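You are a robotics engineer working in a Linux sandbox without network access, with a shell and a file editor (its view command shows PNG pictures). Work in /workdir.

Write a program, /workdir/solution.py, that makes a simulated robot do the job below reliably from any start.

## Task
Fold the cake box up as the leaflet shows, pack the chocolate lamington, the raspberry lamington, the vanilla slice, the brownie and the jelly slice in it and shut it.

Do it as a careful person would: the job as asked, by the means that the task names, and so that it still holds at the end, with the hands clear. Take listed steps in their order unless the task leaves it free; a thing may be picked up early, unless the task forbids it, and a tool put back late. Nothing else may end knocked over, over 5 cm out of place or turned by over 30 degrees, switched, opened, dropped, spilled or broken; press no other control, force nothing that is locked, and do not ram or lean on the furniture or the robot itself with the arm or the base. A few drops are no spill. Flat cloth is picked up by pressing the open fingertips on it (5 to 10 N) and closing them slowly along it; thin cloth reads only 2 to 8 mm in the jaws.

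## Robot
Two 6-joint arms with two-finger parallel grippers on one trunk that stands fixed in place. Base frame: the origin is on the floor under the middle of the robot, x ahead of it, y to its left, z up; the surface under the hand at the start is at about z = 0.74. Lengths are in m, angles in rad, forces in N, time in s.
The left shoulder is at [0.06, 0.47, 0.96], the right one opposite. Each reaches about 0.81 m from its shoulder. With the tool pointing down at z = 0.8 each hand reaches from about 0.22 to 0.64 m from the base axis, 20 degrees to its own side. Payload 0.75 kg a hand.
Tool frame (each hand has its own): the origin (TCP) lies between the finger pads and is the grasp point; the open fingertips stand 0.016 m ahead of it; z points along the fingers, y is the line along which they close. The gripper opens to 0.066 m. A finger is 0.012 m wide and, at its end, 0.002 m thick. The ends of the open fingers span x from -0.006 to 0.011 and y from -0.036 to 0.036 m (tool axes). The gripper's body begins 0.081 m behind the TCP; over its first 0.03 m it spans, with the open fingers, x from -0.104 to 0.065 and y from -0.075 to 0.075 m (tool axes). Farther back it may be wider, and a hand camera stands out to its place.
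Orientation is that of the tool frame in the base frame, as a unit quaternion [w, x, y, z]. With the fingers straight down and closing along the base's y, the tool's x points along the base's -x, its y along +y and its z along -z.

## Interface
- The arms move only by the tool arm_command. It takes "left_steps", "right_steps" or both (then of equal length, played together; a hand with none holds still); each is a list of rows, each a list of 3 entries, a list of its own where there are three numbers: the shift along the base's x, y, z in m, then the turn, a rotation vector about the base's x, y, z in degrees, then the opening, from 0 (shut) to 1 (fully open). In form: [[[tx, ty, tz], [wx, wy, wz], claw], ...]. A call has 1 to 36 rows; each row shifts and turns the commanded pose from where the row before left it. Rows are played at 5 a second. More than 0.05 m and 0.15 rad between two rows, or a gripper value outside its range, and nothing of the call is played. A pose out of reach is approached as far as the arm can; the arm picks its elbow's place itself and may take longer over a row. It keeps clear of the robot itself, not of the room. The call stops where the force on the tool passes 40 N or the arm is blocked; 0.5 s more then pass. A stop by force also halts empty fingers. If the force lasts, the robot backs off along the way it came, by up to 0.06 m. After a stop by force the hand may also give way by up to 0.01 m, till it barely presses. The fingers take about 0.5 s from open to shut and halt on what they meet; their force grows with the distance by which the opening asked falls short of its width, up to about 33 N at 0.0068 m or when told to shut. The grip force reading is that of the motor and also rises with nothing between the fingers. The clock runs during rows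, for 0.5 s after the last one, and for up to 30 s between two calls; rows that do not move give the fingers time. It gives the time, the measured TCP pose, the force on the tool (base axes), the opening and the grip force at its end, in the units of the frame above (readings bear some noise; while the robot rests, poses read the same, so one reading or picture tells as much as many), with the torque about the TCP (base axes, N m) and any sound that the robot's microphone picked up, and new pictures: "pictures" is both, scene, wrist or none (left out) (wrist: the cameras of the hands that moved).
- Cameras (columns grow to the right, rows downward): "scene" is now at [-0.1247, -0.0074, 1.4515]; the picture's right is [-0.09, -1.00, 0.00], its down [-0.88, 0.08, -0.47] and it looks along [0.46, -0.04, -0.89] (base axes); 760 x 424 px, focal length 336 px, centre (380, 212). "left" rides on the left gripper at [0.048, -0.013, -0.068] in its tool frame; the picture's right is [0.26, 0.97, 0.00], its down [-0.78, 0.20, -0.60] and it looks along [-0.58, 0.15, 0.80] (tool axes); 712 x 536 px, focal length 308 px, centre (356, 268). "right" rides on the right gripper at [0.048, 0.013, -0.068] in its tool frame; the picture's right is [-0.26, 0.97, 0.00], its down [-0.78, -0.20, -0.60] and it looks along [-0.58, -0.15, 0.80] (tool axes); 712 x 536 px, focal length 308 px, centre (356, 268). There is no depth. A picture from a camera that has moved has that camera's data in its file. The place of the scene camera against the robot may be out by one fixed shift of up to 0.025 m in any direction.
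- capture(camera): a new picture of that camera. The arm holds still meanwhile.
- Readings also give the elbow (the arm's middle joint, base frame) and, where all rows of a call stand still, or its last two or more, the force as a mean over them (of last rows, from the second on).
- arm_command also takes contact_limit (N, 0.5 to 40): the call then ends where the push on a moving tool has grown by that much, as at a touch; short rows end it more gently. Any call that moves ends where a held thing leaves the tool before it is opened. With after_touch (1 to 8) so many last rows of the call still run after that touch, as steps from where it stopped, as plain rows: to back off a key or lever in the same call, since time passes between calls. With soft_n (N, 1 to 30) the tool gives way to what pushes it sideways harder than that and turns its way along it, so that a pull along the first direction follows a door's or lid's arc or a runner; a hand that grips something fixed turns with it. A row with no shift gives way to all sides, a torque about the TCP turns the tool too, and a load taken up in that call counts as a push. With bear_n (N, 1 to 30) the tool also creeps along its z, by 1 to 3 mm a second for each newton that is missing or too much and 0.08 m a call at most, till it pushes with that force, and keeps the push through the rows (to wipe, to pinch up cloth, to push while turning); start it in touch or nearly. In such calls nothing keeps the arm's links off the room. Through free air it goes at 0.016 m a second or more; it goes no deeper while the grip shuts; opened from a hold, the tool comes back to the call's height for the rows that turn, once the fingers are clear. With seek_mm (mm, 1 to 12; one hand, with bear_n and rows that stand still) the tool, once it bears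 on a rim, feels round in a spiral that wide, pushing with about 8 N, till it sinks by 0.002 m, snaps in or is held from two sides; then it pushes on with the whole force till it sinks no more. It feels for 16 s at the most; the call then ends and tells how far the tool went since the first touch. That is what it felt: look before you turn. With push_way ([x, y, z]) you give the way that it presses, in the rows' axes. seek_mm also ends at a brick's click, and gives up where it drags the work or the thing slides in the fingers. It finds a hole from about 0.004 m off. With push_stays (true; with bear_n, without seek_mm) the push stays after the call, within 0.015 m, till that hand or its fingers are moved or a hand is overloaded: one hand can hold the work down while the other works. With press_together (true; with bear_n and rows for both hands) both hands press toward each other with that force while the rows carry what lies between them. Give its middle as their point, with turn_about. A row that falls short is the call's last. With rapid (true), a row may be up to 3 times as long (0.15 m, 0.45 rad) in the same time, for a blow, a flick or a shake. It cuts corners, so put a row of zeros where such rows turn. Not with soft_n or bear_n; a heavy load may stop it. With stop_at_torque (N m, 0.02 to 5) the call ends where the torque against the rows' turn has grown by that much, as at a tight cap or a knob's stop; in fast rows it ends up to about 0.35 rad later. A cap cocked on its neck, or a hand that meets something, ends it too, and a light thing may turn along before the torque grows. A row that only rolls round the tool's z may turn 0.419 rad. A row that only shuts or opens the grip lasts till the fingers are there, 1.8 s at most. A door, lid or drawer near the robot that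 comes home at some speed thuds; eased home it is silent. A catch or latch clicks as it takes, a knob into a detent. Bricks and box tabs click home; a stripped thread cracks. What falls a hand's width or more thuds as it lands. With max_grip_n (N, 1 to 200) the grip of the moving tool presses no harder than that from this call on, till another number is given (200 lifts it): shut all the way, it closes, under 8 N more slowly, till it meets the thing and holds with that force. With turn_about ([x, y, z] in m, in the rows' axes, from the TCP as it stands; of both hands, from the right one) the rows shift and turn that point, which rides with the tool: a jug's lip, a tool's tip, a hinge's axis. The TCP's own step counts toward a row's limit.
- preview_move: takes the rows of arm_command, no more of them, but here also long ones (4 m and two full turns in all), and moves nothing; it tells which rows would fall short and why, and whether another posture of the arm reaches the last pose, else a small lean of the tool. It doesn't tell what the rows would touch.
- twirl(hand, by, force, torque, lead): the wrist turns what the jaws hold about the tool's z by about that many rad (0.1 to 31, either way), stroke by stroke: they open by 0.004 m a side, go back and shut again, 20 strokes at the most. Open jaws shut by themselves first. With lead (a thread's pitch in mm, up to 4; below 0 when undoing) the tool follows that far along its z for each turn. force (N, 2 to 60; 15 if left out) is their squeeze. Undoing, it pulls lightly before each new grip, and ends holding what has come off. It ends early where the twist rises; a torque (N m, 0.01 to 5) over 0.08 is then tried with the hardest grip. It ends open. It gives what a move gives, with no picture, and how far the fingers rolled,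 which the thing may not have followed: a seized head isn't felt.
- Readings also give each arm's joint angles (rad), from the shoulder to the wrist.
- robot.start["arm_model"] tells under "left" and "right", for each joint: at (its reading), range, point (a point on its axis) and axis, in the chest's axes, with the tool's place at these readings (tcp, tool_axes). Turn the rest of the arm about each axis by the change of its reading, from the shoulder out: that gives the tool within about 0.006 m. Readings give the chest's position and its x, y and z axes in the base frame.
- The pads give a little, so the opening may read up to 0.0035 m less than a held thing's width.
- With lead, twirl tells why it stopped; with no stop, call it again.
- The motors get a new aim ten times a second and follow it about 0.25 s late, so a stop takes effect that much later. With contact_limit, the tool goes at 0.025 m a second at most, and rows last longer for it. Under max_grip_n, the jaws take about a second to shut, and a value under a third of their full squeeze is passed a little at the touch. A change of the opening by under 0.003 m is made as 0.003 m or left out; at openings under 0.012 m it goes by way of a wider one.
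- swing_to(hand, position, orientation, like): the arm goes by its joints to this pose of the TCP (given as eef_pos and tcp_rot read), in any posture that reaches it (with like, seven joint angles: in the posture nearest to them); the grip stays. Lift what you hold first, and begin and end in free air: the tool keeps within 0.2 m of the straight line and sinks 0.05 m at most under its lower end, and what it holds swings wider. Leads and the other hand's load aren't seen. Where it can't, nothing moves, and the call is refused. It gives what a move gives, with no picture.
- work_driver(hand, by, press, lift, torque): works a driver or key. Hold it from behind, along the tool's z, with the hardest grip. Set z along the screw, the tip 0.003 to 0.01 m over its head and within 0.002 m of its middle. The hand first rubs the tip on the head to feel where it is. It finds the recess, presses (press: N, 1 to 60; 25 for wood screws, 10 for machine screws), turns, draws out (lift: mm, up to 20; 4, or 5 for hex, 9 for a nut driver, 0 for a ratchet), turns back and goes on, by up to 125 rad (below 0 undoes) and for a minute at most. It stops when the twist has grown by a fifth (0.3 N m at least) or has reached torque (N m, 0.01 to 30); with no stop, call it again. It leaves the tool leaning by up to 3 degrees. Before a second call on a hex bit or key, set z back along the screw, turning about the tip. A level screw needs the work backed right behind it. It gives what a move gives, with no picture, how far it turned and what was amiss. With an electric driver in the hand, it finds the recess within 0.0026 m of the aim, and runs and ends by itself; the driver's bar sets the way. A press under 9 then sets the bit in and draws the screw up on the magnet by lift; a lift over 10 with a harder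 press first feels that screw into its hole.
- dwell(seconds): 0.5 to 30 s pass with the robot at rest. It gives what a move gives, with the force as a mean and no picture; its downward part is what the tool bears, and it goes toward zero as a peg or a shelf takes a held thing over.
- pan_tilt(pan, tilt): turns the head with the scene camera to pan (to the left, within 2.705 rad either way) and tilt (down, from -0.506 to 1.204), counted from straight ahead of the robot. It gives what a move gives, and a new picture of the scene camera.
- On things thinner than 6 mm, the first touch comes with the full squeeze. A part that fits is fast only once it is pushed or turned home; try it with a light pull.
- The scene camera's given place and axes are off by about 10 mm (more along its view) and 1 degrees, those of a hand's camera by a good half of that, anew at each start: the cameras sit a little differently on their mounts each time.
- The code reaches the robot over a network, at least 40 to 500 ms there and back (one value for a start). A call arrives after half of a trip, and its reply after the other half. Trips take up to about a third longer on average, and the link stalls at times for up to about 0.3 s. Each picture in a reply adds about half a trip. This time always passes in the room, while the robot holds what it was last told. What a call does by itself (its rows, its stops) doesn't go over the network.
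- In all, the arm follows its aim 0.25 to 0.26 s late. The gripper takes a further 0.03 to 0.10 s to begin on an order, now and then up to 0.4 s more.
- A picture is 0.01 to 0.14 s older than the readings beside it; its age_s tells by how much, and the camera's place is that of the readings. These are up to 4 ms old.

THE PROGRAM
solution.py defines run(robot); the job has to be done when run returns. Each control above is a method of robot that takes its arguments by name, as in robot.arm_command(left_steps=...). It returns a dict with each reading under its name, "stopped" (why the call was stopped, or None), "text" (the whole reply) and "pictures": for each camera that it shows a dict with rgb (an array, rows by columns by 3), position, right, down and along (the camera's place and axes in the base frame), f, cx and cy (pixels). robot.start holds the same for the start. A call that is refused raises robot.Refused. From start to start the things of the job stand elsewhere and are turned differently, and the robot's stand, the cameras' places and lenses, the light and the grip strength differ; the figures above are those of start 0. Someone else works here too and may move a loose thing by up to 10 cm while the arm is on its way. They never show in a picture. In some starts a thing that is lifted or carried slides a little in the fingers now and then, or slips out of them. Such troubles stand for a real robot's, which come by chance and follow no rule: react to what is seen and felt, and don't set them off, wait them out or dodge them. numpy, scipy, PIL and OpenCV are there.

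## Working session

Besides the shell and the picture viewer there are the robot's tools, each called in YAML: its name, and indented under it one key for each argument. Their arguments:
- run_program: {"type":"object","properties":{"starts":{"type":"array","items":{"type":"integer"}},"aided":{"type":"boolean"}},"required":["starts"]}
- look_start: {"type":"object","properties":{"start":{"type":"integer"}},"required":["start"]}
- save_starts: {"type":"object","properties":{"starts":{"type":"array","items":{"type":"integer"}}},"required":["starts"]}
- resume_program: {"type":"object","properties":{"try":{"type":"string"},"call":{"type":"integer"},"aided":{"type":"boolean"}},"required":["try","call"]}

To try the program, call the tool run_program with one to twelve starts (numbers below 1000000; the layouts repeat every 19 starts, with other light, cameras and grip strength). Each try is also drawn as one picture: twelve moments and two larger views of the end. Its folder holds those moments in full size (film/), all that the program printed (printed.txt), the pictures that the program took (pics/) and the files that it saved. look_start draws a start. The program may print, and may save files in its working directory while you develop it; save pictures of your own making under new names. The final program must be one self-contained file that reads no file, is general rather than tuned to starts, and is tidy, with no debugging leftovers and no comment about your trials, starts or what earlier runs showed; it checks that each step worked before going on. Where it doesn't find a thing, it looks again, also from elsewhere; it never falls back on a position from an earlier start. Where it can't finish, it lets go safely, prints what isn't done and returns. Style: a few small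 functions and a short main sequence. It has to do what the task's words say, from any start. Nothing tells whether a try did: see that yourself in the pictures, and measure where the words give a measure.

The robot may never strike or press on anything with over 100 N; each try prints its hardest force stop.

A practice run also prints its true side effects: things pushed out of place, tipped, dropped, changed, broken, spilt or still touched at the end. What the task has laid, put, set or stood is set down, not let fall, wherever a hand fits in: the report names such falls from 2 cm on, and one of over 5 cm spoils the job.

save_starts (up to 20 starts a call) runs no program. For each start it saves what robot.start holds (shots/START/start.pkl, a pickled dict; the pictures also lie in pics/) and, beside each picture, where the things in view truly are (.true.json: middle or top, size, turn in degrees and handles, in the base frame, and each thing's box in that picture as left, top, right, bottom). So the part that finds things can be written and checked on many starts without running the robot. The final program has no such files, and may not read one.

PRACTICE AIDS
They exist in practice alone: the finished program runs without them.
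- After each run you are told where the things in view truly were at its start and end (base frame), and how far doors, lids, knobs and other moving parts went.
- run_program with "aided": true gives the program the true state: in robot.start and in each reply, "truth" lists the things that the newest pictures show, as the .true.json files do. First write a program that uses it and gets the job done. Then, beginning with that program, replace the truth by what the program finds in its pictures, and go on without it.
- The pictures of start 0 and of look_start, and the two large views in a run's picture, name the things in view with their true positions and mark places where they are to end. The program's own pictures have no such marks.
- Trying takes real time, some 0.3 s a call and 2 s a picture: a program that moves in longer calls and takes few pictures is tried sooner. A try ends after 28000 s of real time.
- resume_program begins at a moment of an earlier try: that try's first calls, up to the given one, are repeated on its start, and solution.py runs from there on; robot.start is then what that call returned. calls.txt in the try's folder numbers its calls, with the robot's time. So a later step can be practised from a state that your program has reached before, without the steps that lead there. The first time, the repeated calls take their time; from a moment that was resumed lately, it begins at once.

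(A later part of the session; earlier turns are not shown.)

run_program:
  starts: [2017,2023,2024,2026,2028,2029,2032,2015,2016,2019,2020,2018]
  aided: false

```text
start 2017: the program ran to its end; ended at 1646 s after 793 calls; force stops 3, the hardest at 42 N; side effects: none; picture: runs/080_start2017/film.png
truly, at the start (base frame, m): cake box middle [0.312, 0.204, 0.741], turned 21.0 degrees; chocolate lamington middle [0.422, -0.195, 0.764], turned 139.0 degrees; cake box inside top [0.311, 0.205, 0.743], turned 21.0 degrees; raspberry lamington middle [0.363, -0.145, 0.764], turned 139.0 degrees; vanilla slice middle [0.367, -0.259, 0.763], turned 139.0 degrees; brownie middle [0.308, -0.209, 0.762], turned 139.0 degrees; jelly slice middle [0.291, -0.313, 0.763], turned 139.0 degrees; cake box inner wall middle [0.377, 0.033, 0.741], turned to -0.0 degrees (shut 90.0, open 0.0); cake box wall top middle [0.366, 0.061, 0.741], turned to -0.0 degrees (shut 90.0, open 0.0); cake box front wall middle [0.356, 0.089, 0.741], turned to -0.0 degrees (shut 90.0, open 0.0); cake box left front ear middle [0.245, 0.047, 0.741], turned to -0.0 degrees (shut 90.0, open 0.0); cake board middle [0.338, -0.235, 0.745], turned 139.0 degrees; cake box right front ear middle [0.466, 0.131, 0.741], turned to -0.0 degrees (shut 90.0, open 0.0); cake box left side middle [0.201, 0.162, 0.741], turned to 0.0 degrees (shut 90.0, open 0.0); cake box right side middle [0.422, 0.246, 0.741], turned to 0.0 degrees (shut 90.0, open 0.0); leaflet middle [0.662, 0.043, 0.873], turned -103.0 degrees
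truly, at the end (base frame, m): cake box middle [0.349, 0.058, 0.741], turned -9.0 degrees; raspberry lamington middle [0.375, 0.015, 0.757], turned -9.0 degrees; vanilla slice middle [0.353, 0.086, 0.756], turned -9.0 degrees; brownie middle [0.403, 0.078, 0.755], turned 172.0 degrees; cake board middle [0.338, -0.235, 0.745], turned 139.0 degrees; potted basil middle [0.757, 0.661, 0.88], turned -111.0 degrees
truly, parts that move: cake box inner wall turns from 90 (shut) to 0 (open) degrees: -0 at the start, -0 to 108.1 on the way, 89.3 at the end; cake box wall top turns from 90 (shut) to 0 (open) degrees: -0 at the start, -0 to 96.9 on the way, 89.9 at the end; cake box front wall turns from 90 (shut) to 0 (open) degrees: -0 at the start, -0 to 92.3 on the way, 89.5 at the end; cake box left front ear turns from 90 (shut) to 0 (open) degrees: -0 at the start, -15.7 to 133.1 on the way, 89.6 at the end; cake box right front ear turns from 90 (shut) to 0 (open) degrees: -0 at the start, -15 to 135.4 on the way, 89.6 at the end; cake box left side turns from 90 (shut) to 0 (open) degrees: 0 at the start, 0 to 141.3 on the way, 89.4 at the end; cake box right side turns from 90 (shut) to 0 (open) degrees: 0 at the start, 0 to 140.9 on the way, 89.9 at the end; cake box right lid wing turns from 90 (shut) to 0 (open) degrees: 0 at the start, 0 to 172 on the way, 100.4 at the end
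18:46:52
DONE
RS=90 LS=91 RFE=91 LFE=90 RBE=89 LBE=84 FW=90 WT=79 IW=101 BW=96 LID=83 FL=73 RW=100 LW=103 real 2547 cpu 62 calls 793

start 2023: the program ran to its end; ended at 1529 s after 707 calls; force stops 0; side effects: none; picture: runs/080_start2023/film.png
truly, at the start (base frame, m): cake box middle [0.319, 0.227, 0.741], turned 11.0 degrees; chocolate lamington middle [0.472, -0.276, 0.764], turned 69.0 degrees; cake box inside top [0.318, 0.228, 0.743], turned 11.0 degrees; raspberry lamington middle [0.499, -0.204, 0.764], turned 69.0 degrees; vanilla slice middle [0.393, -0.246, 0.763], turned 69.0 degrees; brownie middle [0.42, -0.174, 0.762], turned 69.0 degrees; jelly slice middle [0.317, -0.193, 0.763], turned 69.0 degrees; cake box front wall middle [0.342, 0.106, 0.741], turned to -0.0 degrees (shut 90.0, open 0.0); cake box wall top middle [0.347, 0.076, 0.741], turned to -0.0 degrees (shut 90.0, open 0.0); cake box inner wall middle [0.353, 0.047, 0.741], turned to -0.0 degrees (shut 90.0, open 0.0); cake board middle [0.406, -0.211, 0.745], turned 69.0 degrees; cake box left front ear middle [0.226, 0.085, 0.741], turned to -0.0 degrees (shut 90.0, open 0.0); cake box right front ear middle [0.457, 0.128, 0.741], turned to -0.0 degrees (shut 90.0, open 0.0); cake box left side middle [0.203, 0.205, 0.741], turned to 0.0 degrees (shut 90.0, open 0.0); cake box right side middle [0.435, 0.249, 0.741], turned to 0.0 degrees (shut 90.0, open 0.0); cake box back wall middle [0.296, 0.348, 0.741], turned to -0.0 degrees (shut 90.0, open 0.0)
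truly, at the end (base frame, m): cake box middle [0.333, 0.067, 0.741], turned 9.0 degrees; cake box inside top [0.333, 0.069, 0.743], turned 9.0 degrees; cake board middle [0.406, -0.211, 0.745], turned 69.0 degrees; potted basil middle [0.757, 0.711, 0.88], turned -111.0 degrees
truly, parts that move: cake box front wall turns from 90 (shut) to 0 (open) degrees: -0 at the start, -0.1 to 91.4 on the way, 89.5 at the end; cake box wall top turns from 90 (shut) to 0 (open) degrees: -0 at the start, -0 to 97.1 on the way, 91.1 at the end; cake box inner wall turns from 90 (shut) to 0 (open) degrees: -0 at the start, -0 to 108.4 on the way, 88.1 at the end; cake box left front ear turns from 90 (shut) to 0 (open) degrees: -0 at the start, -18.6 to 134.9 on the way, 89.6 at the end; cake box right front ear turns from 90 (shut) to 0 (open) degrees: -0 at the start, -15.2 to 133.2 on the way, 89.6 at the end; cake box left side turns from 90 (shut) to 0 (open) degrees: 0 at the start, 0 to 143.9 on the way, 89.4 at the end; cake box right side turns from 90 (shut) to 0 (open) degrees: 0 at the start, -0.1 to 141.1 on the way, 89.4 at the end; cake box back wall turns from 90 (shut) to 0 (open) degrees: -0 at the start, -2.9 to 90.5 on the way, 87.8 at the end
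18:47:08
DONE
RS=90 LS=90 RFE=91 LFE=89 RBE=87 LBE=82 FW=90 WT=80 IW=101 BW=96 LID=83 FL=65 RW=101 LW=102 real 2268 cpu 47 calls 707

start 2024: the program ran to its end; ended at 1468 s after 762 calls; force stops 0; side effects: none; picture: runs/080_start2024/film.png
truly, at the start (base frame, m): cake box middle [0.409, 0.338, 0.741], turned 4.0 degrees; chocolate lamington middle [0.464, -0.157, 0.764], turned 58.0 degrees; cake box inside top [0.409, 0.34, 0.743], turned 4.0 degrees; raspberry lamington middle [0.505, -0.091, 0.764], turned 58.0 degrees; vanilla slice middle [0.392, -0.112, 0.763], turned 58.0 degrees; brownie middle [0.432, -0.047, 0.762], turned 58.0 degrees; jelly slice middle [0.327, -0.046, 0.763], turned 58.0 degrees; cake box front wall middle [0.418, 0.215, 0.741], turned to -0.0 degrees (shut 90.0, open 0.0); cake box wall top middle [0.42, 0.185, 0.741], turned to -0.0 degrees (shut 90.0, open 0.0); cake box inner wall middle [0.423, 0.156, 0.741], turned to -0.0 degrees (shut 90.0, open 0.0); cake box left front ear middle [0.3, 0.207, 0.741], turned to -0.0 degrees (shut 90.0, open 0.0); cake board middle [0.412, -0.08, 0.745], turned 58.0 degrees; cake box right front ear middle [0.536, 0.225, 0.741], turned to -0.0 degrees (shut 90.0, open 0.0); cake box left side middle [0.291, 0.329, 0.741], turned to 0.0 degrees (shut 90.0, open 0.0); cake box right side middle [0.526, 0.347, 0.741], turned to 0.0 degrees (shut 90.0, open 0.0); cake box back wall middle [0.399, 0.461, 0.741], turned to -0.0 degrees (shut 90.0, open 0.0)
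truly, at the end (base frame, m): cake box middle [0.342, 0.204, 0.741], turned 8.0 degrees; chocolate lamington middle [0.312, 0.165, 0.757], turned -172.0 degrees; cake box inside top [0.341, 0.206, 0.743], turned 8.0 degrees; raspberry lamington middle [0.376, 0.173, 0.757], turned -173.0 degrees; vanilla slice middle [0.335, 0.233, 0.756], turned -172.0 degrees; brownie middle [0.384, 0.243, 0.755], turned -172.0 degrees; jelly slice middle [0.286, 0.226, 0.756], turned -173.0 degrees; cake box right back ear middle [0.391, 0.305, 0.768], turned to 89.5 degrees (shut 90.0, open 0.0); cake box back wall middle [0.328, 0.301, 0.768], turned to 87.8 degrees (shut 90.0, open 0.0)
truly, parts that move: cake box front wall turns from 90 (shut) to 0 (open) degrees: -0 at the start, -0 to 91.7 on the way, 89.5 at the end; cake box wall top turns from 90 (shut) to 0 (open) degrees: -0 at the start, -0 to 94.2 on the way, 89.9 at the end; cake box inner wall turns from 90 (shut) to 0 (open) degrees: -0 at the start, -0 to 107.9 on the way, 89.4 at the end; cake box left front ear turns from 90 (shut) to 0 (open) degrees: -0 at the start, -11.6 to 139.1 on the way, 89.6 at the end; cake box right front ear turns from 90 (shut) to 0 (open) degrees: -0 at the start, -12 to 132.9 on the way, 89.6 at the end; cake box left side turns from 90 (shut) to 0 (open) degrees: 0 at the start, 0 to 139.4 on the way, 89.4 at the end; cake box right side turns from 90 (shut) to 0 (open) degrees: 0 at the start, -0.1 to 139.6 on the way, 89.4 at the end; cake box back wall turns from 90 (shut) to 0 (open) degrees: -0 at the start, -3.6 to 90.5 on the way, 87.8 at the end
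18:47:24
DONE
RS=89 LS=91 RFE=90 LFE=90 RBE=81 LBE=79 FW=91 WT=79 IW=101 BW=88 LID=91 FL=92 RW=98 LW=103 real 2227 cpu 60 calls 762

start 2026: the program ran to its end; ended at 1650 s after 807 calls; force stops 0; side effects: none; picture: runs/080_start2026/film.png
truly, at the start (base frame, m): cake box middle [0.392, 0.241, 0.741], turned 5.0 degrees; chocolate lamington middle [0.326, -0.08, 0.764], turned -80.0 degrees; cake box inside top [0.391, 0.242, 0.743], turned 5.0 degrees; raspberry lamington middle [0.34, -0.156, 0.764], turned -80.0 degrees; vanilla slice middle [0.41, -0.065, 0.763], turned -80.0 degrees; brownie middle [0.424, -0.141, 0.762], turned -80.0 degrees; jelly slice middle [0.503, -0.071, 0.763], turned -80.0 degrees; cake board middle [0.417, -0.102, 0.745], turned -80.0 degrees; cake box inner wall middle [0.406, 0.059, 0.741], turned to -0.0 degrees (shut 90.0, open 0.0); cake box left front ear middle [0.284, 0.109, 0.741], turned to -0.0 degrees (shut 90.0, open 0.0); cake box wall top middle [0.404, 0.088, 0.741], turned to -0.0 degrees (shut 90.0, open 0.0); cake box front wall middle [0.402, 0.118, 0.741], turned to -0.0 degrees (shut 90.0, open 0.0); cake box left side middle [0.274, 0.231, 0.741], turned to 0.0 degrees (shut 90.0, open 0.0); cake box right front ear middle [0.519, 0.128, 0.741], turned to -0.0 degrees (shut 90.0, open 0.0); cake box right side middle [0.509, 0.25, 0.741], turned to 0.0 degrees (shut 90.0, open 0.0); cake box left back ear middle [0.264, 0.353, 0.741], turned to 0.0 degrees (shut 90.0, open 0.0)
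truly, at the end (base frame, m): cake box middle [0.348, 0.07, 0.741], turned 11.0 degrees; chocolate lamington middle [0.316, 0.026, 0.757], turned 9.0 degrees; raspberry lamington middle [0.384, 0.044, 0.757], turned 10.0 degrees; vanilla slice middle [0.345, 0.109, 0.756], turned 15.0 degrees; brownie middle [0.387, 0.111, 0.755], turned 11.0 degrees; leaflet middle [0.641, 0.445, 0.873], turned -91.0 degrees
truly, parts that move: cake box inner wall turns from 90 (shut) to 0 (open) degrees: -0 at the start, -0 to 108.4 on the way, 88.8 at the end; cake box left front ear turns from 90 (shut) to 0 (open) degrees: -0 at the start, -13.5 to 132.1 on the way, 89.6 at the end; cake box wall top turns from 90 (shut) to 0 (open) degrees: -0 at the start, -0 to 96.6 on the way, 90.5 at the end; cake box front wall turns from 90 (shut) to 0 (open) degrees: -0 at the start, -0 to 91.9 on the way, 89.5 at the end; cake box left side turns from 90 (shut) to 0 (open) degrees: 0 at the start, -0.1 to 140.2 on the way, 89.5 at the end; cake box right front ear turns from 90 (shut) to 0 (open) degrees: -0 at the start, -11.5 to 133.1 on the way, 89.6 at the end; cake box right side turns from 90 (shut) to 0 (open) degrees: 0 at the start, -0.1 to 139.3 on the way, 89.5 at the end; cake box left back ear turns from 90 (shut) to 0 (open) degrees: 0 at the start, -11.4 to 138.3 on the way, 89.4 at the end
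18:47:24
DONE
RS=89 LS=91 RFE=90 LFE=90 RBE=85 LBE=85 FW=91 WT=80 IW=101 BW=93 LID=86 FL=58 RW=99 LW=105 real 2523 cpu 55 calls 807

start 2028: the program ran to its end; ended at 1777 s after 775 calls; force stops 0; side effects: none; picture: runs/080_start2028/film.png
truly, at the start (base frame, m): cake box middle [0.388, 0.159, 0.741], turned 10.0 degrees; chocolate lamington middle [0.528, -0.206, 0.764], turned 105.0 degrees; cake box inside top [0.387, 0.161, 0.743], turned 10.0 degrees; raspberry lamington middle [0.509, -0.132, 0.764], turned 105.0 degrees; vanilla slice middle [0.446, -0.228, 0.763], turned 105.0 degrees; brownie middle [0.426, -0.153, 0.762], turned 105.0 degrees; jelly slice middle [0.353, -0.229, 0.763], turned 105.0 degrees; cake board middle [0.436, -0.191, 0.745], turned 105.0 degrees; cake box left front ear middle [0.293, 0.018, 0.741], turned to -0.0 degrees (shut 90.0, open 0.0); cake box left side middle [0.271, 0.138, 0.741], turned to 0.0 degrees (shut 90.0, open 0.0); cake box front wall middle [0.41, 0.038, 0.741], turned to -0.0 degrees (shut 90.0, open 0.0); cake box inner wall middle [0.42, -0.02, 0.741], turned to -0.0 degrees (shut 90.0, open 0.0); cake box wall top middle [0.415, 0.008, 0.741], turned to -0.0 degrees (shut 90.0, open 0.0); cake box left back ear middle [0.25, 0.259, 0.741], turned to 0.0 degrees (shut 90.0, open 0.0); cake box back wall middle [0.366, 0.28, 0.741], turned to -0.0 degrees (shut 90.0, open 0.0); cake box right front ear middle [0.526, 0.06, 0.741], turned to -0.0 degrees (shut 90.0, open 0.0)
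truly, at the end (base frame, m): cake box middle [0.338, 0.054, 0.741], turned -7.0 degrees; cake box inside top [0.338, 0.056, 0.743], turned -7.0 degrees; cake board middle [0.436, -0.191, 0.745], turned 105.0 degrees
truly, parts that move: cake box left front ear turns from 90 (shut) to 0 (open) degrees: -0 at the start, -19.7 to 133.8 on the way, 89.6 at the end; cake box left side turns from 90 (shut) to 0 (open) degrees: 0 at the start, -0.1 to 142.9 on the way, 89.4 at the end; cake box front wall turns from 90 (shut) to 0 (open) degrees: -0 at the start, -0.2 to 91.5 on the way, 89.5 at the end; cake box inner wall turns from 90 (shut) to 0 (open) degrees: -0 at the start, -0 to 108.5 on the way, 89.4 at the end; cake box wall top turns from 90 (shut) to 0 (open) degrees: -0 at the start, -0 to 97 on the way, 89.8 at the end; cake box left back ear turns from 90 (shut) to 0 (open) degrees: 0 at the start, -18.8 to 144 on the way, 89.4 at the end; cake box back wall turns from 90 (shut) to 0 (open) degrees: -0 at the start, -2.9 to 90.5 on the way, 88.1 at the end; cake box right front ear turns from 90 (shut) to 0 (open) degrees: -0 at the start, -14.6 to 133.9 on the way, 89.6 at the end
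18:46:53
DONE
RS=89 LS=91 RFE=90 LFE=90 RBE=86 LBE=76 FW=92 WT=79 IW=101 BW=85 LID=94 FL=92 RW=100 LW=101 real 2531 cpu 49 calls 775

start 2029: the program ran to its end; ended at 670 s after 313 calls; force stops 0; side effects: none; picture: runs/080_start2029/film.png
truly, at the start (base frame, m): cake box middle [0.375, 0.157, 0.741], turned 17.0 degrees; chocolate lamington middle [0.523, -0.331, 0.764], turned 12.0 degrees; cake box inside top [0.375, 0.159, 0.743], turned 17.0 degrees; raspberry lamington middle [0.599, -0.315, 0.764], turned 12.0 degrees; vanilla slice middle [0.506, -0.247, 0.763], turned 12.0 degrees; brownie middle [0.581, -0.231, 0.762], turned 12.0 degrees; jelly slice middle [0.51, -0.155, 0.763], turned 12.0 degrees; cake box front wall middle [0.412, 0.039, 0.741], turned to -0.0 degrees (shut 90.0, open 0.0); cake box left front ear middle [0.299, 0.005, 0.741], turned to -0.0 degrees (shut 90.0, open 0.0); cake box wall top middle [0.421, 0.011, 0.741], turned to -0.0 degrees (shut 90.0, open 0.0); cake box left side middle [0.262, 0.122, 0.741], turned to 0.0 degrees (shut 90.0, open 0.0); cake box inner wall middle [0.43, -0.017, 0.741], turned to -0.0 degrees (shut 90.0, open 0.0); cake board middle [0.543, -0.24, 0.745], turned 12.0 degrees; cake box right front ear middle [0.524, 0.075, 0.741], turned to -0.0 degrees (shut 90.0, open 0.0); cake box right side middle [0.488, 0.192, 0.741], turned to 0.0 degrees (shut 90.0, open 0.0); cake box back wall middle [0.338, 0.275, 0.741], turned to -0.0 degrees (shut 90.0, open 0.0)
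truly, at the end (base frame, m): cake box middle [0.389, 0.37, 0.742], turned 2.0 degrees; chocolate lamington middle [0.523, -0.331, 0.764], turned 12.0 degrees; cake box inside top [0.389, 0.372, 0.743], turned 2.0 degrees; raspberry lamington middle [0.599, -0.315, 0.764], turned 12.0 degrees; vanilla slice middle [0.506, -0.247, 0.763], turned 12.0 degrees; brownie middle [0.581, -0.231, 0.762], turned 12.0 degrees; jelly slice middle [0.51, -0.155, 0.763], turned 12.0 degrees; cake box inner wall middle [0.393, 0.266, 0.801], turned to 63.3 degrees (shut 90.0, open 0.0); cake box wall top middle [0.393, 0.242, 0.787], turned to 41.2 degrees (shut 90.0, open 0.0); cake box front wall middle [0.393, 0.258, 0.763], turned to 52.7 degrees (shut 90.0, open 0.0); cake box right front ear middle [0.458, 0.275, 0.771], turned to 82.2 degrees (shut 90.0, open 0.0); cake box left front ear middle [0.327, 0.271, 0.771], turned to 82.7 degrees (shut 90.0, open 0.0); cake box right side middle [0.483, 0.374, 0.768], turned to 83.0 degrees (shut 90.0, open 0.0); cake box left side middle [0.294, 0.367, 0.768], turned to 83.8 degrees (shut 90.0, open 0.0); cake box back wall middle [0.384, 0.493, 0.741], turned to -0.0 degrees (shut 90.0, open 0.0); cake box right back ear middle [0.48, 0.496, 0.768], turned to -1.0 degrees (shut 90.0, open 0.0)
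truly, parts that move: cake box front wall turns from 90 (shut) to 0 (open) degrees: -0 at the start, -0.1 to 92.6 on the way, 52.7 at the end; cake box left front ear turns from 90 (shut) to 0 (open) degrees: -0 at the start, -13 to 134.4 on the way, 82.7 at the end; cake box wall top turns from 90 (shut) to 0 (open) degrees: -0 at the start, -0 to 72.5 on the way, 41.2 at the end; cake box left side turns from 90 (shut) to 0 (open) degrees: 0 at the start, -0.1 to 140 on the way, 83.8 at the end; cake box inner wall turns from 90 (shut) to 0 (open) degrees: -0 at the start, -0 to 109.6 on the way, 63.3 at the end; cake box right front ear turns from 90 (shut) to 0 (open) degrees: -0 at the start, -10.6 to 132 on the way, 82.2 at the end; cake box right side turns from 90 (shut) to 0 (open) degrees: 0 at the start, -0.1 to 138.9 on the way, 83 at the end; cake box back wall turns from 90 (shut) to 0 (open) degrees: -0 at the start, -3.6 to 1.7 on the way, -0 at the end
18:47:23
FAILED the front wall has sprung out of its slots
RS=83 LS=84 RFE=80 LFE=80 FW=54 WT=50 IW=54 BW=2 LID=-3 RW=2 real 1000 cpu 21 calls 313

start 2032: the program ran to its end; ended at 1628 s after 767 calls; force stops 0; side effects: none; picture: runs/080_start2032/film.png
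truly, at the start (base frame, m): cake box middle [0.5, 0.288, 0.741], turned 3.0 degrees; chocolate lamington middle [0.501, -0.148, 0.764], turned 76.0 degrees; cake box inside top [0.5, 0.29, 0.743], turned 3.0 degrees; raspberry lamington middle [0.52, -0.073, 0.764], turned 76.0 degrees; vanilla slice middle [0.419, -0.127, 0.763], turned 76.0 degrees; brownie middle [0.438, -0.052, 0.762], turned 76.0 degrees; jelly slice middle [0.337, -0.082, 0.763], turned 76.0 degrees; cake box left front ear middle [0.387, 0.161, 0.741], turned to -0.0 degrees (shut 90.0, open 0.0); cake board middle [0.428, -0.09, 0.745], turned 76.0 degrees; cake box left side middle [0.382, 0.283, 0.741], turned to 0.0 degrees (shut 90.0, open 0.0); cake box front wall middle [0.505, 0.165, 0.741], turned to -0.0 degrees (shut 90.0, open 0.0); cake box wall top middle [0.507, 0.135, 0.741], turned to -0.0 degrees (shut 90.0, open 0.0); cake box inner wall middle [0.508, 0.106, 0.741], turned to -0.0 degrees (shut 90.0, open 0.0); cake box left back ear middle [0.377, 0.406, 0.741], turned to 0.0 degrees (shut 90.0, open 0.0); cake box right front ear middle [0.623, 0.171, 0.741], turned to -0.0 degrees (shut 90.0, open 0.0); cake box back wall middle [0.494, 0.412, 0.741], turned to -0.0 degrees (shut 90.0, open 0.0)
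truly, at the end (base frame, m): cake box middle [0.347, 0.152, 0.741], turned 1.0 degrees; chocolate lamington middle [0.311, 0.119, 0.757], turned 180.0 degrees; cake box inside top [0.347, 0.154, 0.743], turned 1.0 degrees; raspberry lamington middle [0.377, 0.117, 0.757], turned 0.0 degrees; vanilla slice middle [0.351, 0.178, 0.756], turned 1.0 degrees; brownie middle [0.394, 0.177, 0.755], turned 0.0 degrees; jelly slice middle [0.299, 0.176, 0.756], turned 0.0 degrees; cake box right back ear middle [0.408, 0.247, 0.768], turned to 89.6 degrees (shut 90.0, open 0.0)
truly, parts that move: cake box left front ear turns from 90 (shut) to 0 (open) degrees: -0 at the start, -7.4 to 132.7 on the way, 89.6 at the end; cake box left side turns from 90 (shut) to 0 (open) degrees: 0 at the start, -0.1 to 137.8 on the way, 89.3 at the end; cake box front wall turns from 90 (shut) to 0 (open) degrees: -0 at the start, -0.1 to 92.8 on the way, 89.5 at the end; cake box wall top turns from 90 (shut) to 0 (open) degrees: -0 at the start, -0 to 93.8 on the way, 88.6 at the end; cake box inner wall turns from 90 (shut) to 0 (open) degrees: -0 at the start, -0 to 108.6 on the way, 90.6 at the end; cake box left back ear turns from 90 (shut) to 0 (open) degrees: 0 at the start, -6.5 to 140.8 on the way, 89.6 at the end; cake box right front ear turns from 90 (shut) to 0 (open) degrees: -0 at the start, -12.7 to 132.3 on the way, 89.6 at the end; cake box back wall turns from 90 (shut) to 0 (open) degrees: -0 at the start, -2.9 to 90.5 on the way, 89.2 at the end
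18:46:52
DONE
RS=89 LS=90 RFE=91 LFE=89 RBE=79 LBE=78 FW=89 WT=79 IW=101 BW=88 LID=90 FL=90 RW=97 LW=110 real 2370 cpu 60 calls 767

start 2015: the program ran to its end; ended at 1735 s after 736 calls; force stops 0; side effects: none; picture: runs/080_start2015/film.png
truly, at the start (base frame, m): cake box middle [0.421, 0.373, 0.741], turned 8.0 degrees; chocolate lamington middle [0.385, -0.116, 0.764], turned -11.0 degrees; cake box inside top [0.42, 0.375, 0.743], turned 8.0 degrees; raspberry lamington middle [0.46, -0.13, 0.764], turned -11.0 degrees; vanilla slice middle [0.4, -0.032, 0.763], turned -11.0 degrees; brownie middle [0.476, -0.047, 0.762], turned -11.0 degrees; jelly slice middle [0.439, 0.052, 0.763], turned -11.0 degrees; cake box left front ear middle [0.321, 0.235, 0.741], turned to -0.0 degrees (shut 90.0, open 0.0); cake box front wall middle [0.438, 0.251, 0.741], turned to -0.0 degrees (shut 90.0, open 0.0); cake box wall top middle [0.442, 0.222, 0.741], turned to -0.0 degrees (shut 90.0, open 0.0); cake box inner wall middle [0.447, 0.193, 0.741], turned to -0.0 degrees (shut 90.0, open 0.0); cake box left side middle [0.304, 0.357, 0.741], turned to 0.0 degrees (shut 90.0, open 0.0); cake board middle [0.438, -0.039, 0.745], turned -11.0 degrees; cake box right front ear middle [0.555, 0.269, 0.741], turned to -0.0 degrees (shut 90.0, open 0.0); cake box right side middle [0.538, 0.39, 0.741], turned to 0.0 degrees (shut 90.0, open 0.0); cake box left back ear middle [0.286, 0.478, 0.741], turned to 0.0 degrees (shut 90.0, open 0.0)
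truly, at the end (base frame, m): cake box middle [0.368, 0.229, 0.741], turned 0.0 degrees; chocolate lamington middle [0.334, 0.186, 0.757], turned 0.0 degrees; cake box inside top [0.368, 0.231, 0.743], turned 0.0 degrees; raspberry lamington middle [0.397, 0.195, 0.757], turned -179.0 degrees; vanilla slice middle [0.368, 0.259, 0.756], turned -179.0 degrees; brownie middle [0.414, 0.257, 0.755], turned -180.0 degrees; jelly slice middle [0.318, 0.256, 0.756], turned -180.0 degrees; cake box back wall middle [0.368, 0.327, 0.768], turned to 87.8 degrees (shut 90.0, open 0.0); cake box right back ear middle [0.431, 0.323, 0.768], turned to 89.5 degrees (shut 90.0, open 0.0); cake box lid middle [0.368, 0.236, 0.792], turned to 93.7 degrees (shut 90.0, open 0.0); cake box left lid wing middle [0.285, 0.234, 0.771], turned to 100.2 degrees (shut 90.0, open 0.0)
truly, parts that move: cake box left front ear turns from 90 (shut) to 0 (open) degrees: -0 at the start, -16.1 to 134.8 on the way, 89.6 at the end; cake box front wall turns from 90 (shut) to 0 (open) degrees: -0 at the start, -0.9 to 92.2 on the way, 89.5 at the end; cake box wall top turns from 90 (shut) to 0 (open) degrees: -0 at the start, -0 to 97.2 on the way, 90.4 at the end; cake box inner wall turns from 90 (shut) to 0 (open) degrees: -0 at the start, -0 to 108.5 on the way, 88.8 at the end; cake box left side turns from 90 (shut) to 0 (open) degrees: 0 at the start, 0 to 141.4 on the way, 89.4 at the end; cake box right front ear turns from 90 (shut) to 0 (open) degrees: -0 at the start, -18 to 131 on the way, 89.6 at the end; cake box right side turns from 90 (shut) to 0 (open) degrees: 0 at the start, -0.4 to 143.6 on the way, 89.5 at the end; cake box left back ear turns from 90 (shut) to 0 (open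) degrees: 0 at the start, -14 to 140.4 on the way, 89.4 at the end
18:47:24
DONE
RS=90 LS=91 RFE=91 LFE=90 RBE=81 LBE=81 FW=91 WT=79 IW=101 BW=89 LID=90 FL=88 RW=97 LW=104 real 2474 cpu 69 calls 736

start 2016: the program ran to its end; ended at 1423 s after 758 calls; force stops 2, the hardest at 44 N; side effects: none; picture: runs/080_start2016/film.png
truly, at the start (base frame, m): cake box middle [0.405, 0.266, 0.741], turned 23.0 degrees; chocolate lamington middle [0.429, -0.068, 0.764], turned -156.0 degrees; cake box inside top [0.405, 0.267, 0.743], turned 23.0 degrees; raspberry lamington middle [0.359, -0.1, 0.764], turned -156.0 degrees; vanilla slice middle [0.464, -0.146, 0.763], turned -156.0 degrees; brownie middle [0.394, -0.177, 0.762], turned -156.0 degrees; jelly slice middle [0.48, -0.237, 0.763], turned -156.0 degrees; cake box left front ear middle [0.344, 0.107, 0.741], turned to -0.0 degrees (shut 90.0, open 0.0); cake box front wall middle [0.453, 0.152, 0.741], turned to -0.0 degrees (shut 90.0, open 0.0); cake box left side middle [0.296, 0.22, 0.741], turned to 0.0 degrees (shut 90.0, open 0.0); cake box wall top middle [0.464, 0.124, 0.741], turned to -0.0 degrees (shut 90.0, open 0.0); cake box inner wall middle [0.476, 0.097, 0.741], turned to -0.0 degrees (shut 90.0, open 0.0); cake box right front ear middle [0.562, 0.198, 0.741], turned to -0.0 degrees (shut 90.0, open 0.0); cake box right side middle [0.514, 0.311, 0.741], turned to 0.0 degrees (shut 90.0, open 0.0); cake box left back ear middle [0.249, 0.333, 0.741], turned to 0.0 degrees (shut 90.0, open 0.0); cake box back wall middle [0.358, 0.379, 0.741], turned to -0.0 degrees (shut 90.0, open 0.0)
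truly, at the end (base frame, m): cake box middle [0.342, 0.117, 0.741], turned 8.0 degrees; chocolate lamington middle [0.311, 0.082, 0.757], turned -171.0 degrees; cake box inside top [0.342, 0.119, 0.743], turned 8.0 degrees; raspberry lamington middle [0.38, 0.089, 0.757], turned 9.0 degrees; vanilla slice middle [0.341, 0.149, 0.756], turned 13.0 degrees; brownie middle [0.387, 0.155, 0.755], turned 8.0 degrees; cake board middle [0.429, -0.161, 0.745], turned -156.0 degrees
truly, parts that move: cake box left front ear turns from 90 (shut) to 0 (open) degrees: -0 at the start, -8.4 to 132 on the way, 89.6 at the end; cake box front wall turns from 90 (shut) to 0 (open) degrees: -0 at the start, -0 to 91.8 on the way, 89.5 at the end; cake box left side turns from 90 (shut) to 0 (open) degrees: 0 at the start, 0 to 138.1 on the way, 89.4 at the end; cake box wall top turns from 90 (shut) to 0 (open) degrees: -0 at the start, -0 to 90.7 on the way, 86.1 at the end; cake box inner wall turns from 90 (shut) to 0 (open) degrees: -0 at the start, -0 to 108.7 on the way, 93.2 at the end; cake box right front ear turns from 90 (shut) to 0 (open) degrees: -0 at the start, -16.9 to 137.9 on the way, 89.6 at the end; cake box right side turns from 90 (shut) to 0 (open) degrees: 0 at the start, 0 to 143.6 on the way, 89.4 at the end; cake box left back ear turns from 90 (shut) to 0 (open) degrees: 0 at the start, -7.2 to 138.2 on the way, 89.6 at the end
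18:47:09
DONE
RS=89 LS=91 RFE=90 LFE=90 RBE=80 LBE=79 FW=92 WT=79 IW=101 BW=86 LID=92 FL=86 RW=96 LW=102 real 2275 cpu 66 calls 758

start 2019: the program ran to its end; ended at 1601 s after 779 calls; force stops 0; side effects: none; picture: runs/080_start2019/film.png
truly, at the start (base frame, m): cake box middle [0.461, 0.304, 0.741], turned -14.0 degrees; chocolate lamington middle [0.418, -0.237, 0.764], turned 27.0 degrees; cake box inside top [0.461, 0.306, 0.743], turned -14.0 degrees; raspberry lamington middle [0.486, -0.202, 0.764], turned 27.0 degrees; vanilla slice middle [0.379, -0.162, 0.763], turned 27.0 degrees; brownie middle [0.447, -0.126, 0.762], turned 27.0 degrees; jelly slice middle [0.358, -0.071, 0.763], turned 27.0 degrees; cake board middle [0.413, -0.144, 0.745], turned 27.0 degrees; cake box left front ear middle [0.316, 0.215, 0.741], turned to -0.0 degrees (shut 90.0, open 0.0); cake box inner wall middle [0.416, 0.128, 0.741], turned to -0.0 degrees (shut 90.0, open 0.0); cake box wall top middle [0.423, 0.156, 0.741], turned to -0.0 degrees (shut 90.0, open 0.0); cake box front wall middle [0.43, 0.185, 0.741], turned to -0.0 degrees (shut 90.0, open 0.0); cake box left side middle [0.347, 0.334, 0.741], turned to 0.0 degrees (shut 90.0, open 0.0); cake box right front ear middle [0.545, 0.156, 0.741], turned to -0.0 degrees (shut 90.0, open 0.0); cake box right side middle [0.575, 0.275, 0.741], turned to 0.0 degrees (shut 90.0, open 0.0); cake box left back ear middle [0.377, 0.453, 0.741], turned to 0.0 degrees (shut 90.0, open 0.0)
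truly, at the end (base frame, m): cake box middle [0.356, 0.116, 0.741], turned 15.0 degrees; chocolate lamington middle [0.333, 0.07, 0.757], turned -165.0 degrees; cake box inside top [0.355, 0.118, 0.743], turned 15.0 degrees; vanilla slice middle [0.347, 0.142, 0.756], turned -165.0 degrees; brownie middle [0.396, 0.156, 0.755], turned -165.0 degrees; jelly slice middle [0.3, 0.132, 0.756], turned -165.0 degrees; cake board middle [0.413, -0.144, 0.745], turned 27.0 degrees
truly, parts that move: cake box left front ear turns from 90 (shut) to 0 (open) degrees: -0 at the start, -14.1 to 138.6 on the way, 89.6 at the end; cake box inner wall turns from 90 (shut) to 0 (open) degrees: -0 at the start, -0 to 108.6 on the way, 90.3 at the end; cake box wall top turns from 90 (shut) to 0 (open) degrees: -0 at the start, -0 to 94.3 on the way, 89 at the end; cake box front wall turns from 90 (shut) to 0 (open) degrees: -0 at the start, -0 to 91.5 on the way, 89.5 at the end; cake box left side turns from 90 (shut) to 0 (open) degrees: 0 at the start, -0.1 to 141.4 on the way, 89.3 at the end; cake box right front ear turns from 90 (shut) to 0 (open) degrees: -0 at the start, -12 to 133.6 on the way, 89.6 at the end; cake box right side turns from 90 (shut) to 0 (open) degrees: 0 at the start, -0.1 to 139.5 on the way, 89.3 at the end; cake box left back ear turns from 90 (shut) to 0 (open) degrees: 0 at the start, -16.2 to 140.8 on the way, 89.6 at the end
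18:47:09
DONE
RS=89 LS=91 RFE=91 LFE=90 RBE=82 LBE=81 FW=90 WT=80 IW=101 BW=87 LID=91 FL=90 RW=97 LW=102 real 2361 cpu 61 calls 779

start 2020: the program ran to its end; ended at 1490 s after 827 calls; force stops 4, the hardest at 46 N; side effects: none; picture: runs/080_start2020/film.png
truly, at the start (base frame, m): cake box middle [0.478, 0.206, 0.741], turned -12.0 degrees; chocolate lamington middle [0.371, -0.081, 0.764], turned -116.0 degrees; cake box inside top [0.478, 0.208, 0.743], turned -12.0 degrees; raspberry lamington middle [0.337, -0.15, 0.764], turned -116.0 degrees; vanilla slice middle [0.447, -0.118, 0.763], turned -116.0 degrees; brownie middle [0.414, -0.187, 0.762], turned -116.0 degrees; jelly slice middle [0.518, -0.178, 0.763], turned -116.0 degrees; cake board middle [0.431, -0.152, 0.745], turned -116.0 degrees; cake box left front ear middle [0.337, 0.111, 0.741], turned to -0.0 degrees (shut 90.0, open 0.0); cake box left side middle [0.362, 0.231, 0.741], turned to 0.0 degrees (shut 90.0, open 0.0); cake box inner wall middle [0.44, 0.028, 0.741], turned to -0.0 degrees (shut 90.0, open 0.0); cake box front wall middle [0.452, 0.086, 0.741], turned to -0.0 degrees (shut 90.0, open 0.0); cake box wall top middle [0.446, 0.056, 0.741], turned to -0.0 degrees (shut 90.0, open 0.0); cake box left back ear middle [0.388, 0.351, 0.741], turned to 0.0 degrees (shut 90.0, open 0.0); cake box right front ear middle [0.568, 0.061, 0.741], turned to -0.0 degrees (shut 90.0, open 0.0); cake box back wall middle [0.504, 0.327, 0.741], turned to -0.0 degrees (shut 90.0, open 0.0)
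truly, at the end (base frame, m): cake box middle [0.358, 0.124, 0.741], turned 9.0 degrees; chocolate lamington middle [0.336, 0.072, 0.757], turned 7.0 degrees; cake box inside top [0.358, 0.126, 0.743], turned 9.0 degrees; raspberry lamington middle [0.394, 0.092, 0.757], turned 9.0 degrees; vanilla slice middle [0.355, 0.155, 0.756], turned 11.0 degrees; brownie middle [0.399, 0.16, 0.755], turned 9.0 degrees; cake board middle [0.431, -0.152, 0.745], turned -116.0 degrees
truly, parts that move: cake box left front ear turns from 90 (shut) to 0 (open) degrees: -0 at the start, -15.1 to 135.7 on the way, 89.6 at the end; cake box left side turns from 90 (shut) to 0 (open) degrees: 0 at the start, -0.1 to 141 on the way, 89.4 at the end; cake box inner wall turns from 90 (shut) to 0 (open) degrees: -0 at the start, -0.1 to 108.3 on the way, 89.4 at the end; cake box front wall turns from 90 (shut) to 0 (open) degrees: -0 at the start, -0 to 92 on the way, 89.5 at the end; cake box wall top turns from 90 (shut) to 0 (open) degrees: -0 at the start, -0.1 to 96.6 on the way, 89.8 at the end; cake box left back ear turns from 90 (shut) to 0 (open) degrees: 0 at the start, -1 to 137.7 on the way, 89.4 at the end; cake box right front ear turns from 90 (shut) to 0 (open) degrees: -0 at the start, -9.9 to 132.2 on the way, 89.6 at the end; cake box back wall turns from 90 (shut) to 0 (open) degrees: -0 at the start, -4.7 to 90.5 on the way, 87.7 at the end
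18:46:52
DONE
RS=90 LS=91 RFE=91 LFE=89 RBE=86 LBE=79 FW=90 WT=80 IW=101 BW=87 LID=93 FL=87 RW=99 LW=101 real 2414 cpu 61 calls 827

start 2018: the program ran to its end; ended at 874 s after 440 calls; force stops 1, the hardest at 40 N; side effects: none; picture: runs/080_start2018/film.png
truly, at the start (base frame, m): cake box middle [0.328, 0.269, 0.741], turned 0.0 degrees; chocolate lamington middle [0.514, -0.019, 0.764], turned 176.0 degrees; cake box inside top [0.328, 0.271, 0.743], turned 0.0 degrees; raspberry lamington middle [0.437, -0.014, 0.764], turned 176.0 degrees; vanilla slice middle [0.508, -0.104, 0.763], turned 176.0 degrees; brownie middle [0.431, -0.099, 0.762], turned 176.0 degrees; jelly slice middle [0.478, -0.192, 0.763], turned 176.0 degrees; cake box front wall middle [0.328, 0.146, 0.741], turned to -0.0 degrees (shut 90.0, open 0.0); cake box right front ear middle [0.446, 0.146, 0.741], turned to -0.0 degrees (shut 90.0, open 0.0); cake box wall top middle [0.328, 0.116, 0.741], turned to -0.0 degrees (shut 90.0, open 0.0); cake box right side middle [0.446, 0.269, 0.741], turned to 0.0 degrees (shut 90.0, open 0.0); cake box inner wall middle [0.328, 0.086, 0.741], turned to -0.0 degrees (shut 90.0, open 0.0); cake box left front ear middle [0.21, 0.146, 0.741], turned to -0.0 degrees (shut 90.0, open 0.0); cake box left side middle [0.21, 0.269, 0.741], turned to 0.0 degrees (shut 90.0, open 0.0); cake box back wall middle [0.328, 0.392, 0.741], turned to -0.0 degrees (shut 90.0, open 0.0); cake box right back ear middle [0.446, 0.392, 0.741], turned to 0.0 degrees (shut 90.0, open 0.0)
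truly, at the end (base frame, m): cake box middle [0.416, 0.329, 0.741], turned -8.0 degrees; chocolate lamington middle [0.514, -0.019, 0.764], turned 176.0 degrees; cake box inside top [0.417, 0.33, 0.743], turned -8.0 degrees; raspberry lamington middle [0.437, -0.014, 0.764], turned 176.0 degrees; vanilla slice middle [0.508, -0.104, 0.763], turned 176.0 degrees; brownie middle [0.431, -0.099, 0.762], turned 176.0 degrees; jelly slice middle [0.478, -0.192, 0.763], turned 176.0 degrees; cake box left lid wing middle [0.365, 0.567, 0.811], turned to 100.1 degrees (shut 90.0, open 0.0); cake box lid flap middle [0.46, 0.65, 0.842], turned to 56.6 degrees (shut 90.0, open 0.0); cake box lid middle [0.448, 0.559, 0.791], turned to -1.2 degrees (shut 90.0, open 0.0); cake box right lid wing middle [0.53, 0.544, 0.811], turned to 100.8 degrees (shut 90.0, open 0.0); cake box left back ear middle [0.368, 0.432, 0.768], turned to 83.7 degrees (shut 90.0, open 0.0); cake box back wall middle [0.433, 0.449, 0.751], turned to 20.5 degrees (shut 90.0, open 0.0); cake box right back ear middle [0.492, 0.417, 0.769], turned to 81.9 degrees (shut 90.0, open 0.0); cake box left side middle [0.326, 0.341, 0.768], turned to 90.1 degrees (shut 90.0, open 0.0); cake box right side middle [0.507, 0.316, 0.768], turned to 89.0 degrees (shut 90.0, open 0.0)
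truly, parts that move: cake box front wall turns from 90 (shut) to 0 (open) degrees: -0 at the start, -0.2 to 92.3 on the way, 89.5 at the end; cake box right front ear turns from 90 (shut) to 0 (open) degrees: -0 at the start, -12.6 to 133.8 on the way, 89.6 at the end; cake box wall top turns from 90 (shut) to 0 (open) degrees: -0 at the start, -0 to 89 on the way, 88 at the end; cake box right side turns from 90 (shut) to 0 (open) degrees: 0 at the start, 0 to 141.2 on the way, 89 at the end; cake box inner wall turns from 90 (shut) to 0 (open) degrees: -0 at the start, -0 to 108.4 on the way, 91.3 at the end; cake box left front ear turns from 90 (shut) to 0 (open) degrees: -0 at the start, -14.9 to 134.9 on the way, 89.6 at the end; cake box left side turns from 90 (shut) to 0 (open) degrees: 0 at the start, -0.3 to 140.9 on the way, 90.1 at the end; cake box back wall turns from 90 (shut) to 0 (open) degrees: -0 at the start, -2.8 to 89.3 on the way, 20.5 at the end
18:47:09
FAILED the raspberry lamington is not to be seen
RS=89 LS=91 RFE=90 LFE=89 RBE=81 LBE=86 FW=90 WT=79 IW=101 BW=22 LID=-2 FL=59 RW=100 LW=105 real 1395 cpu 30 calls 440
```

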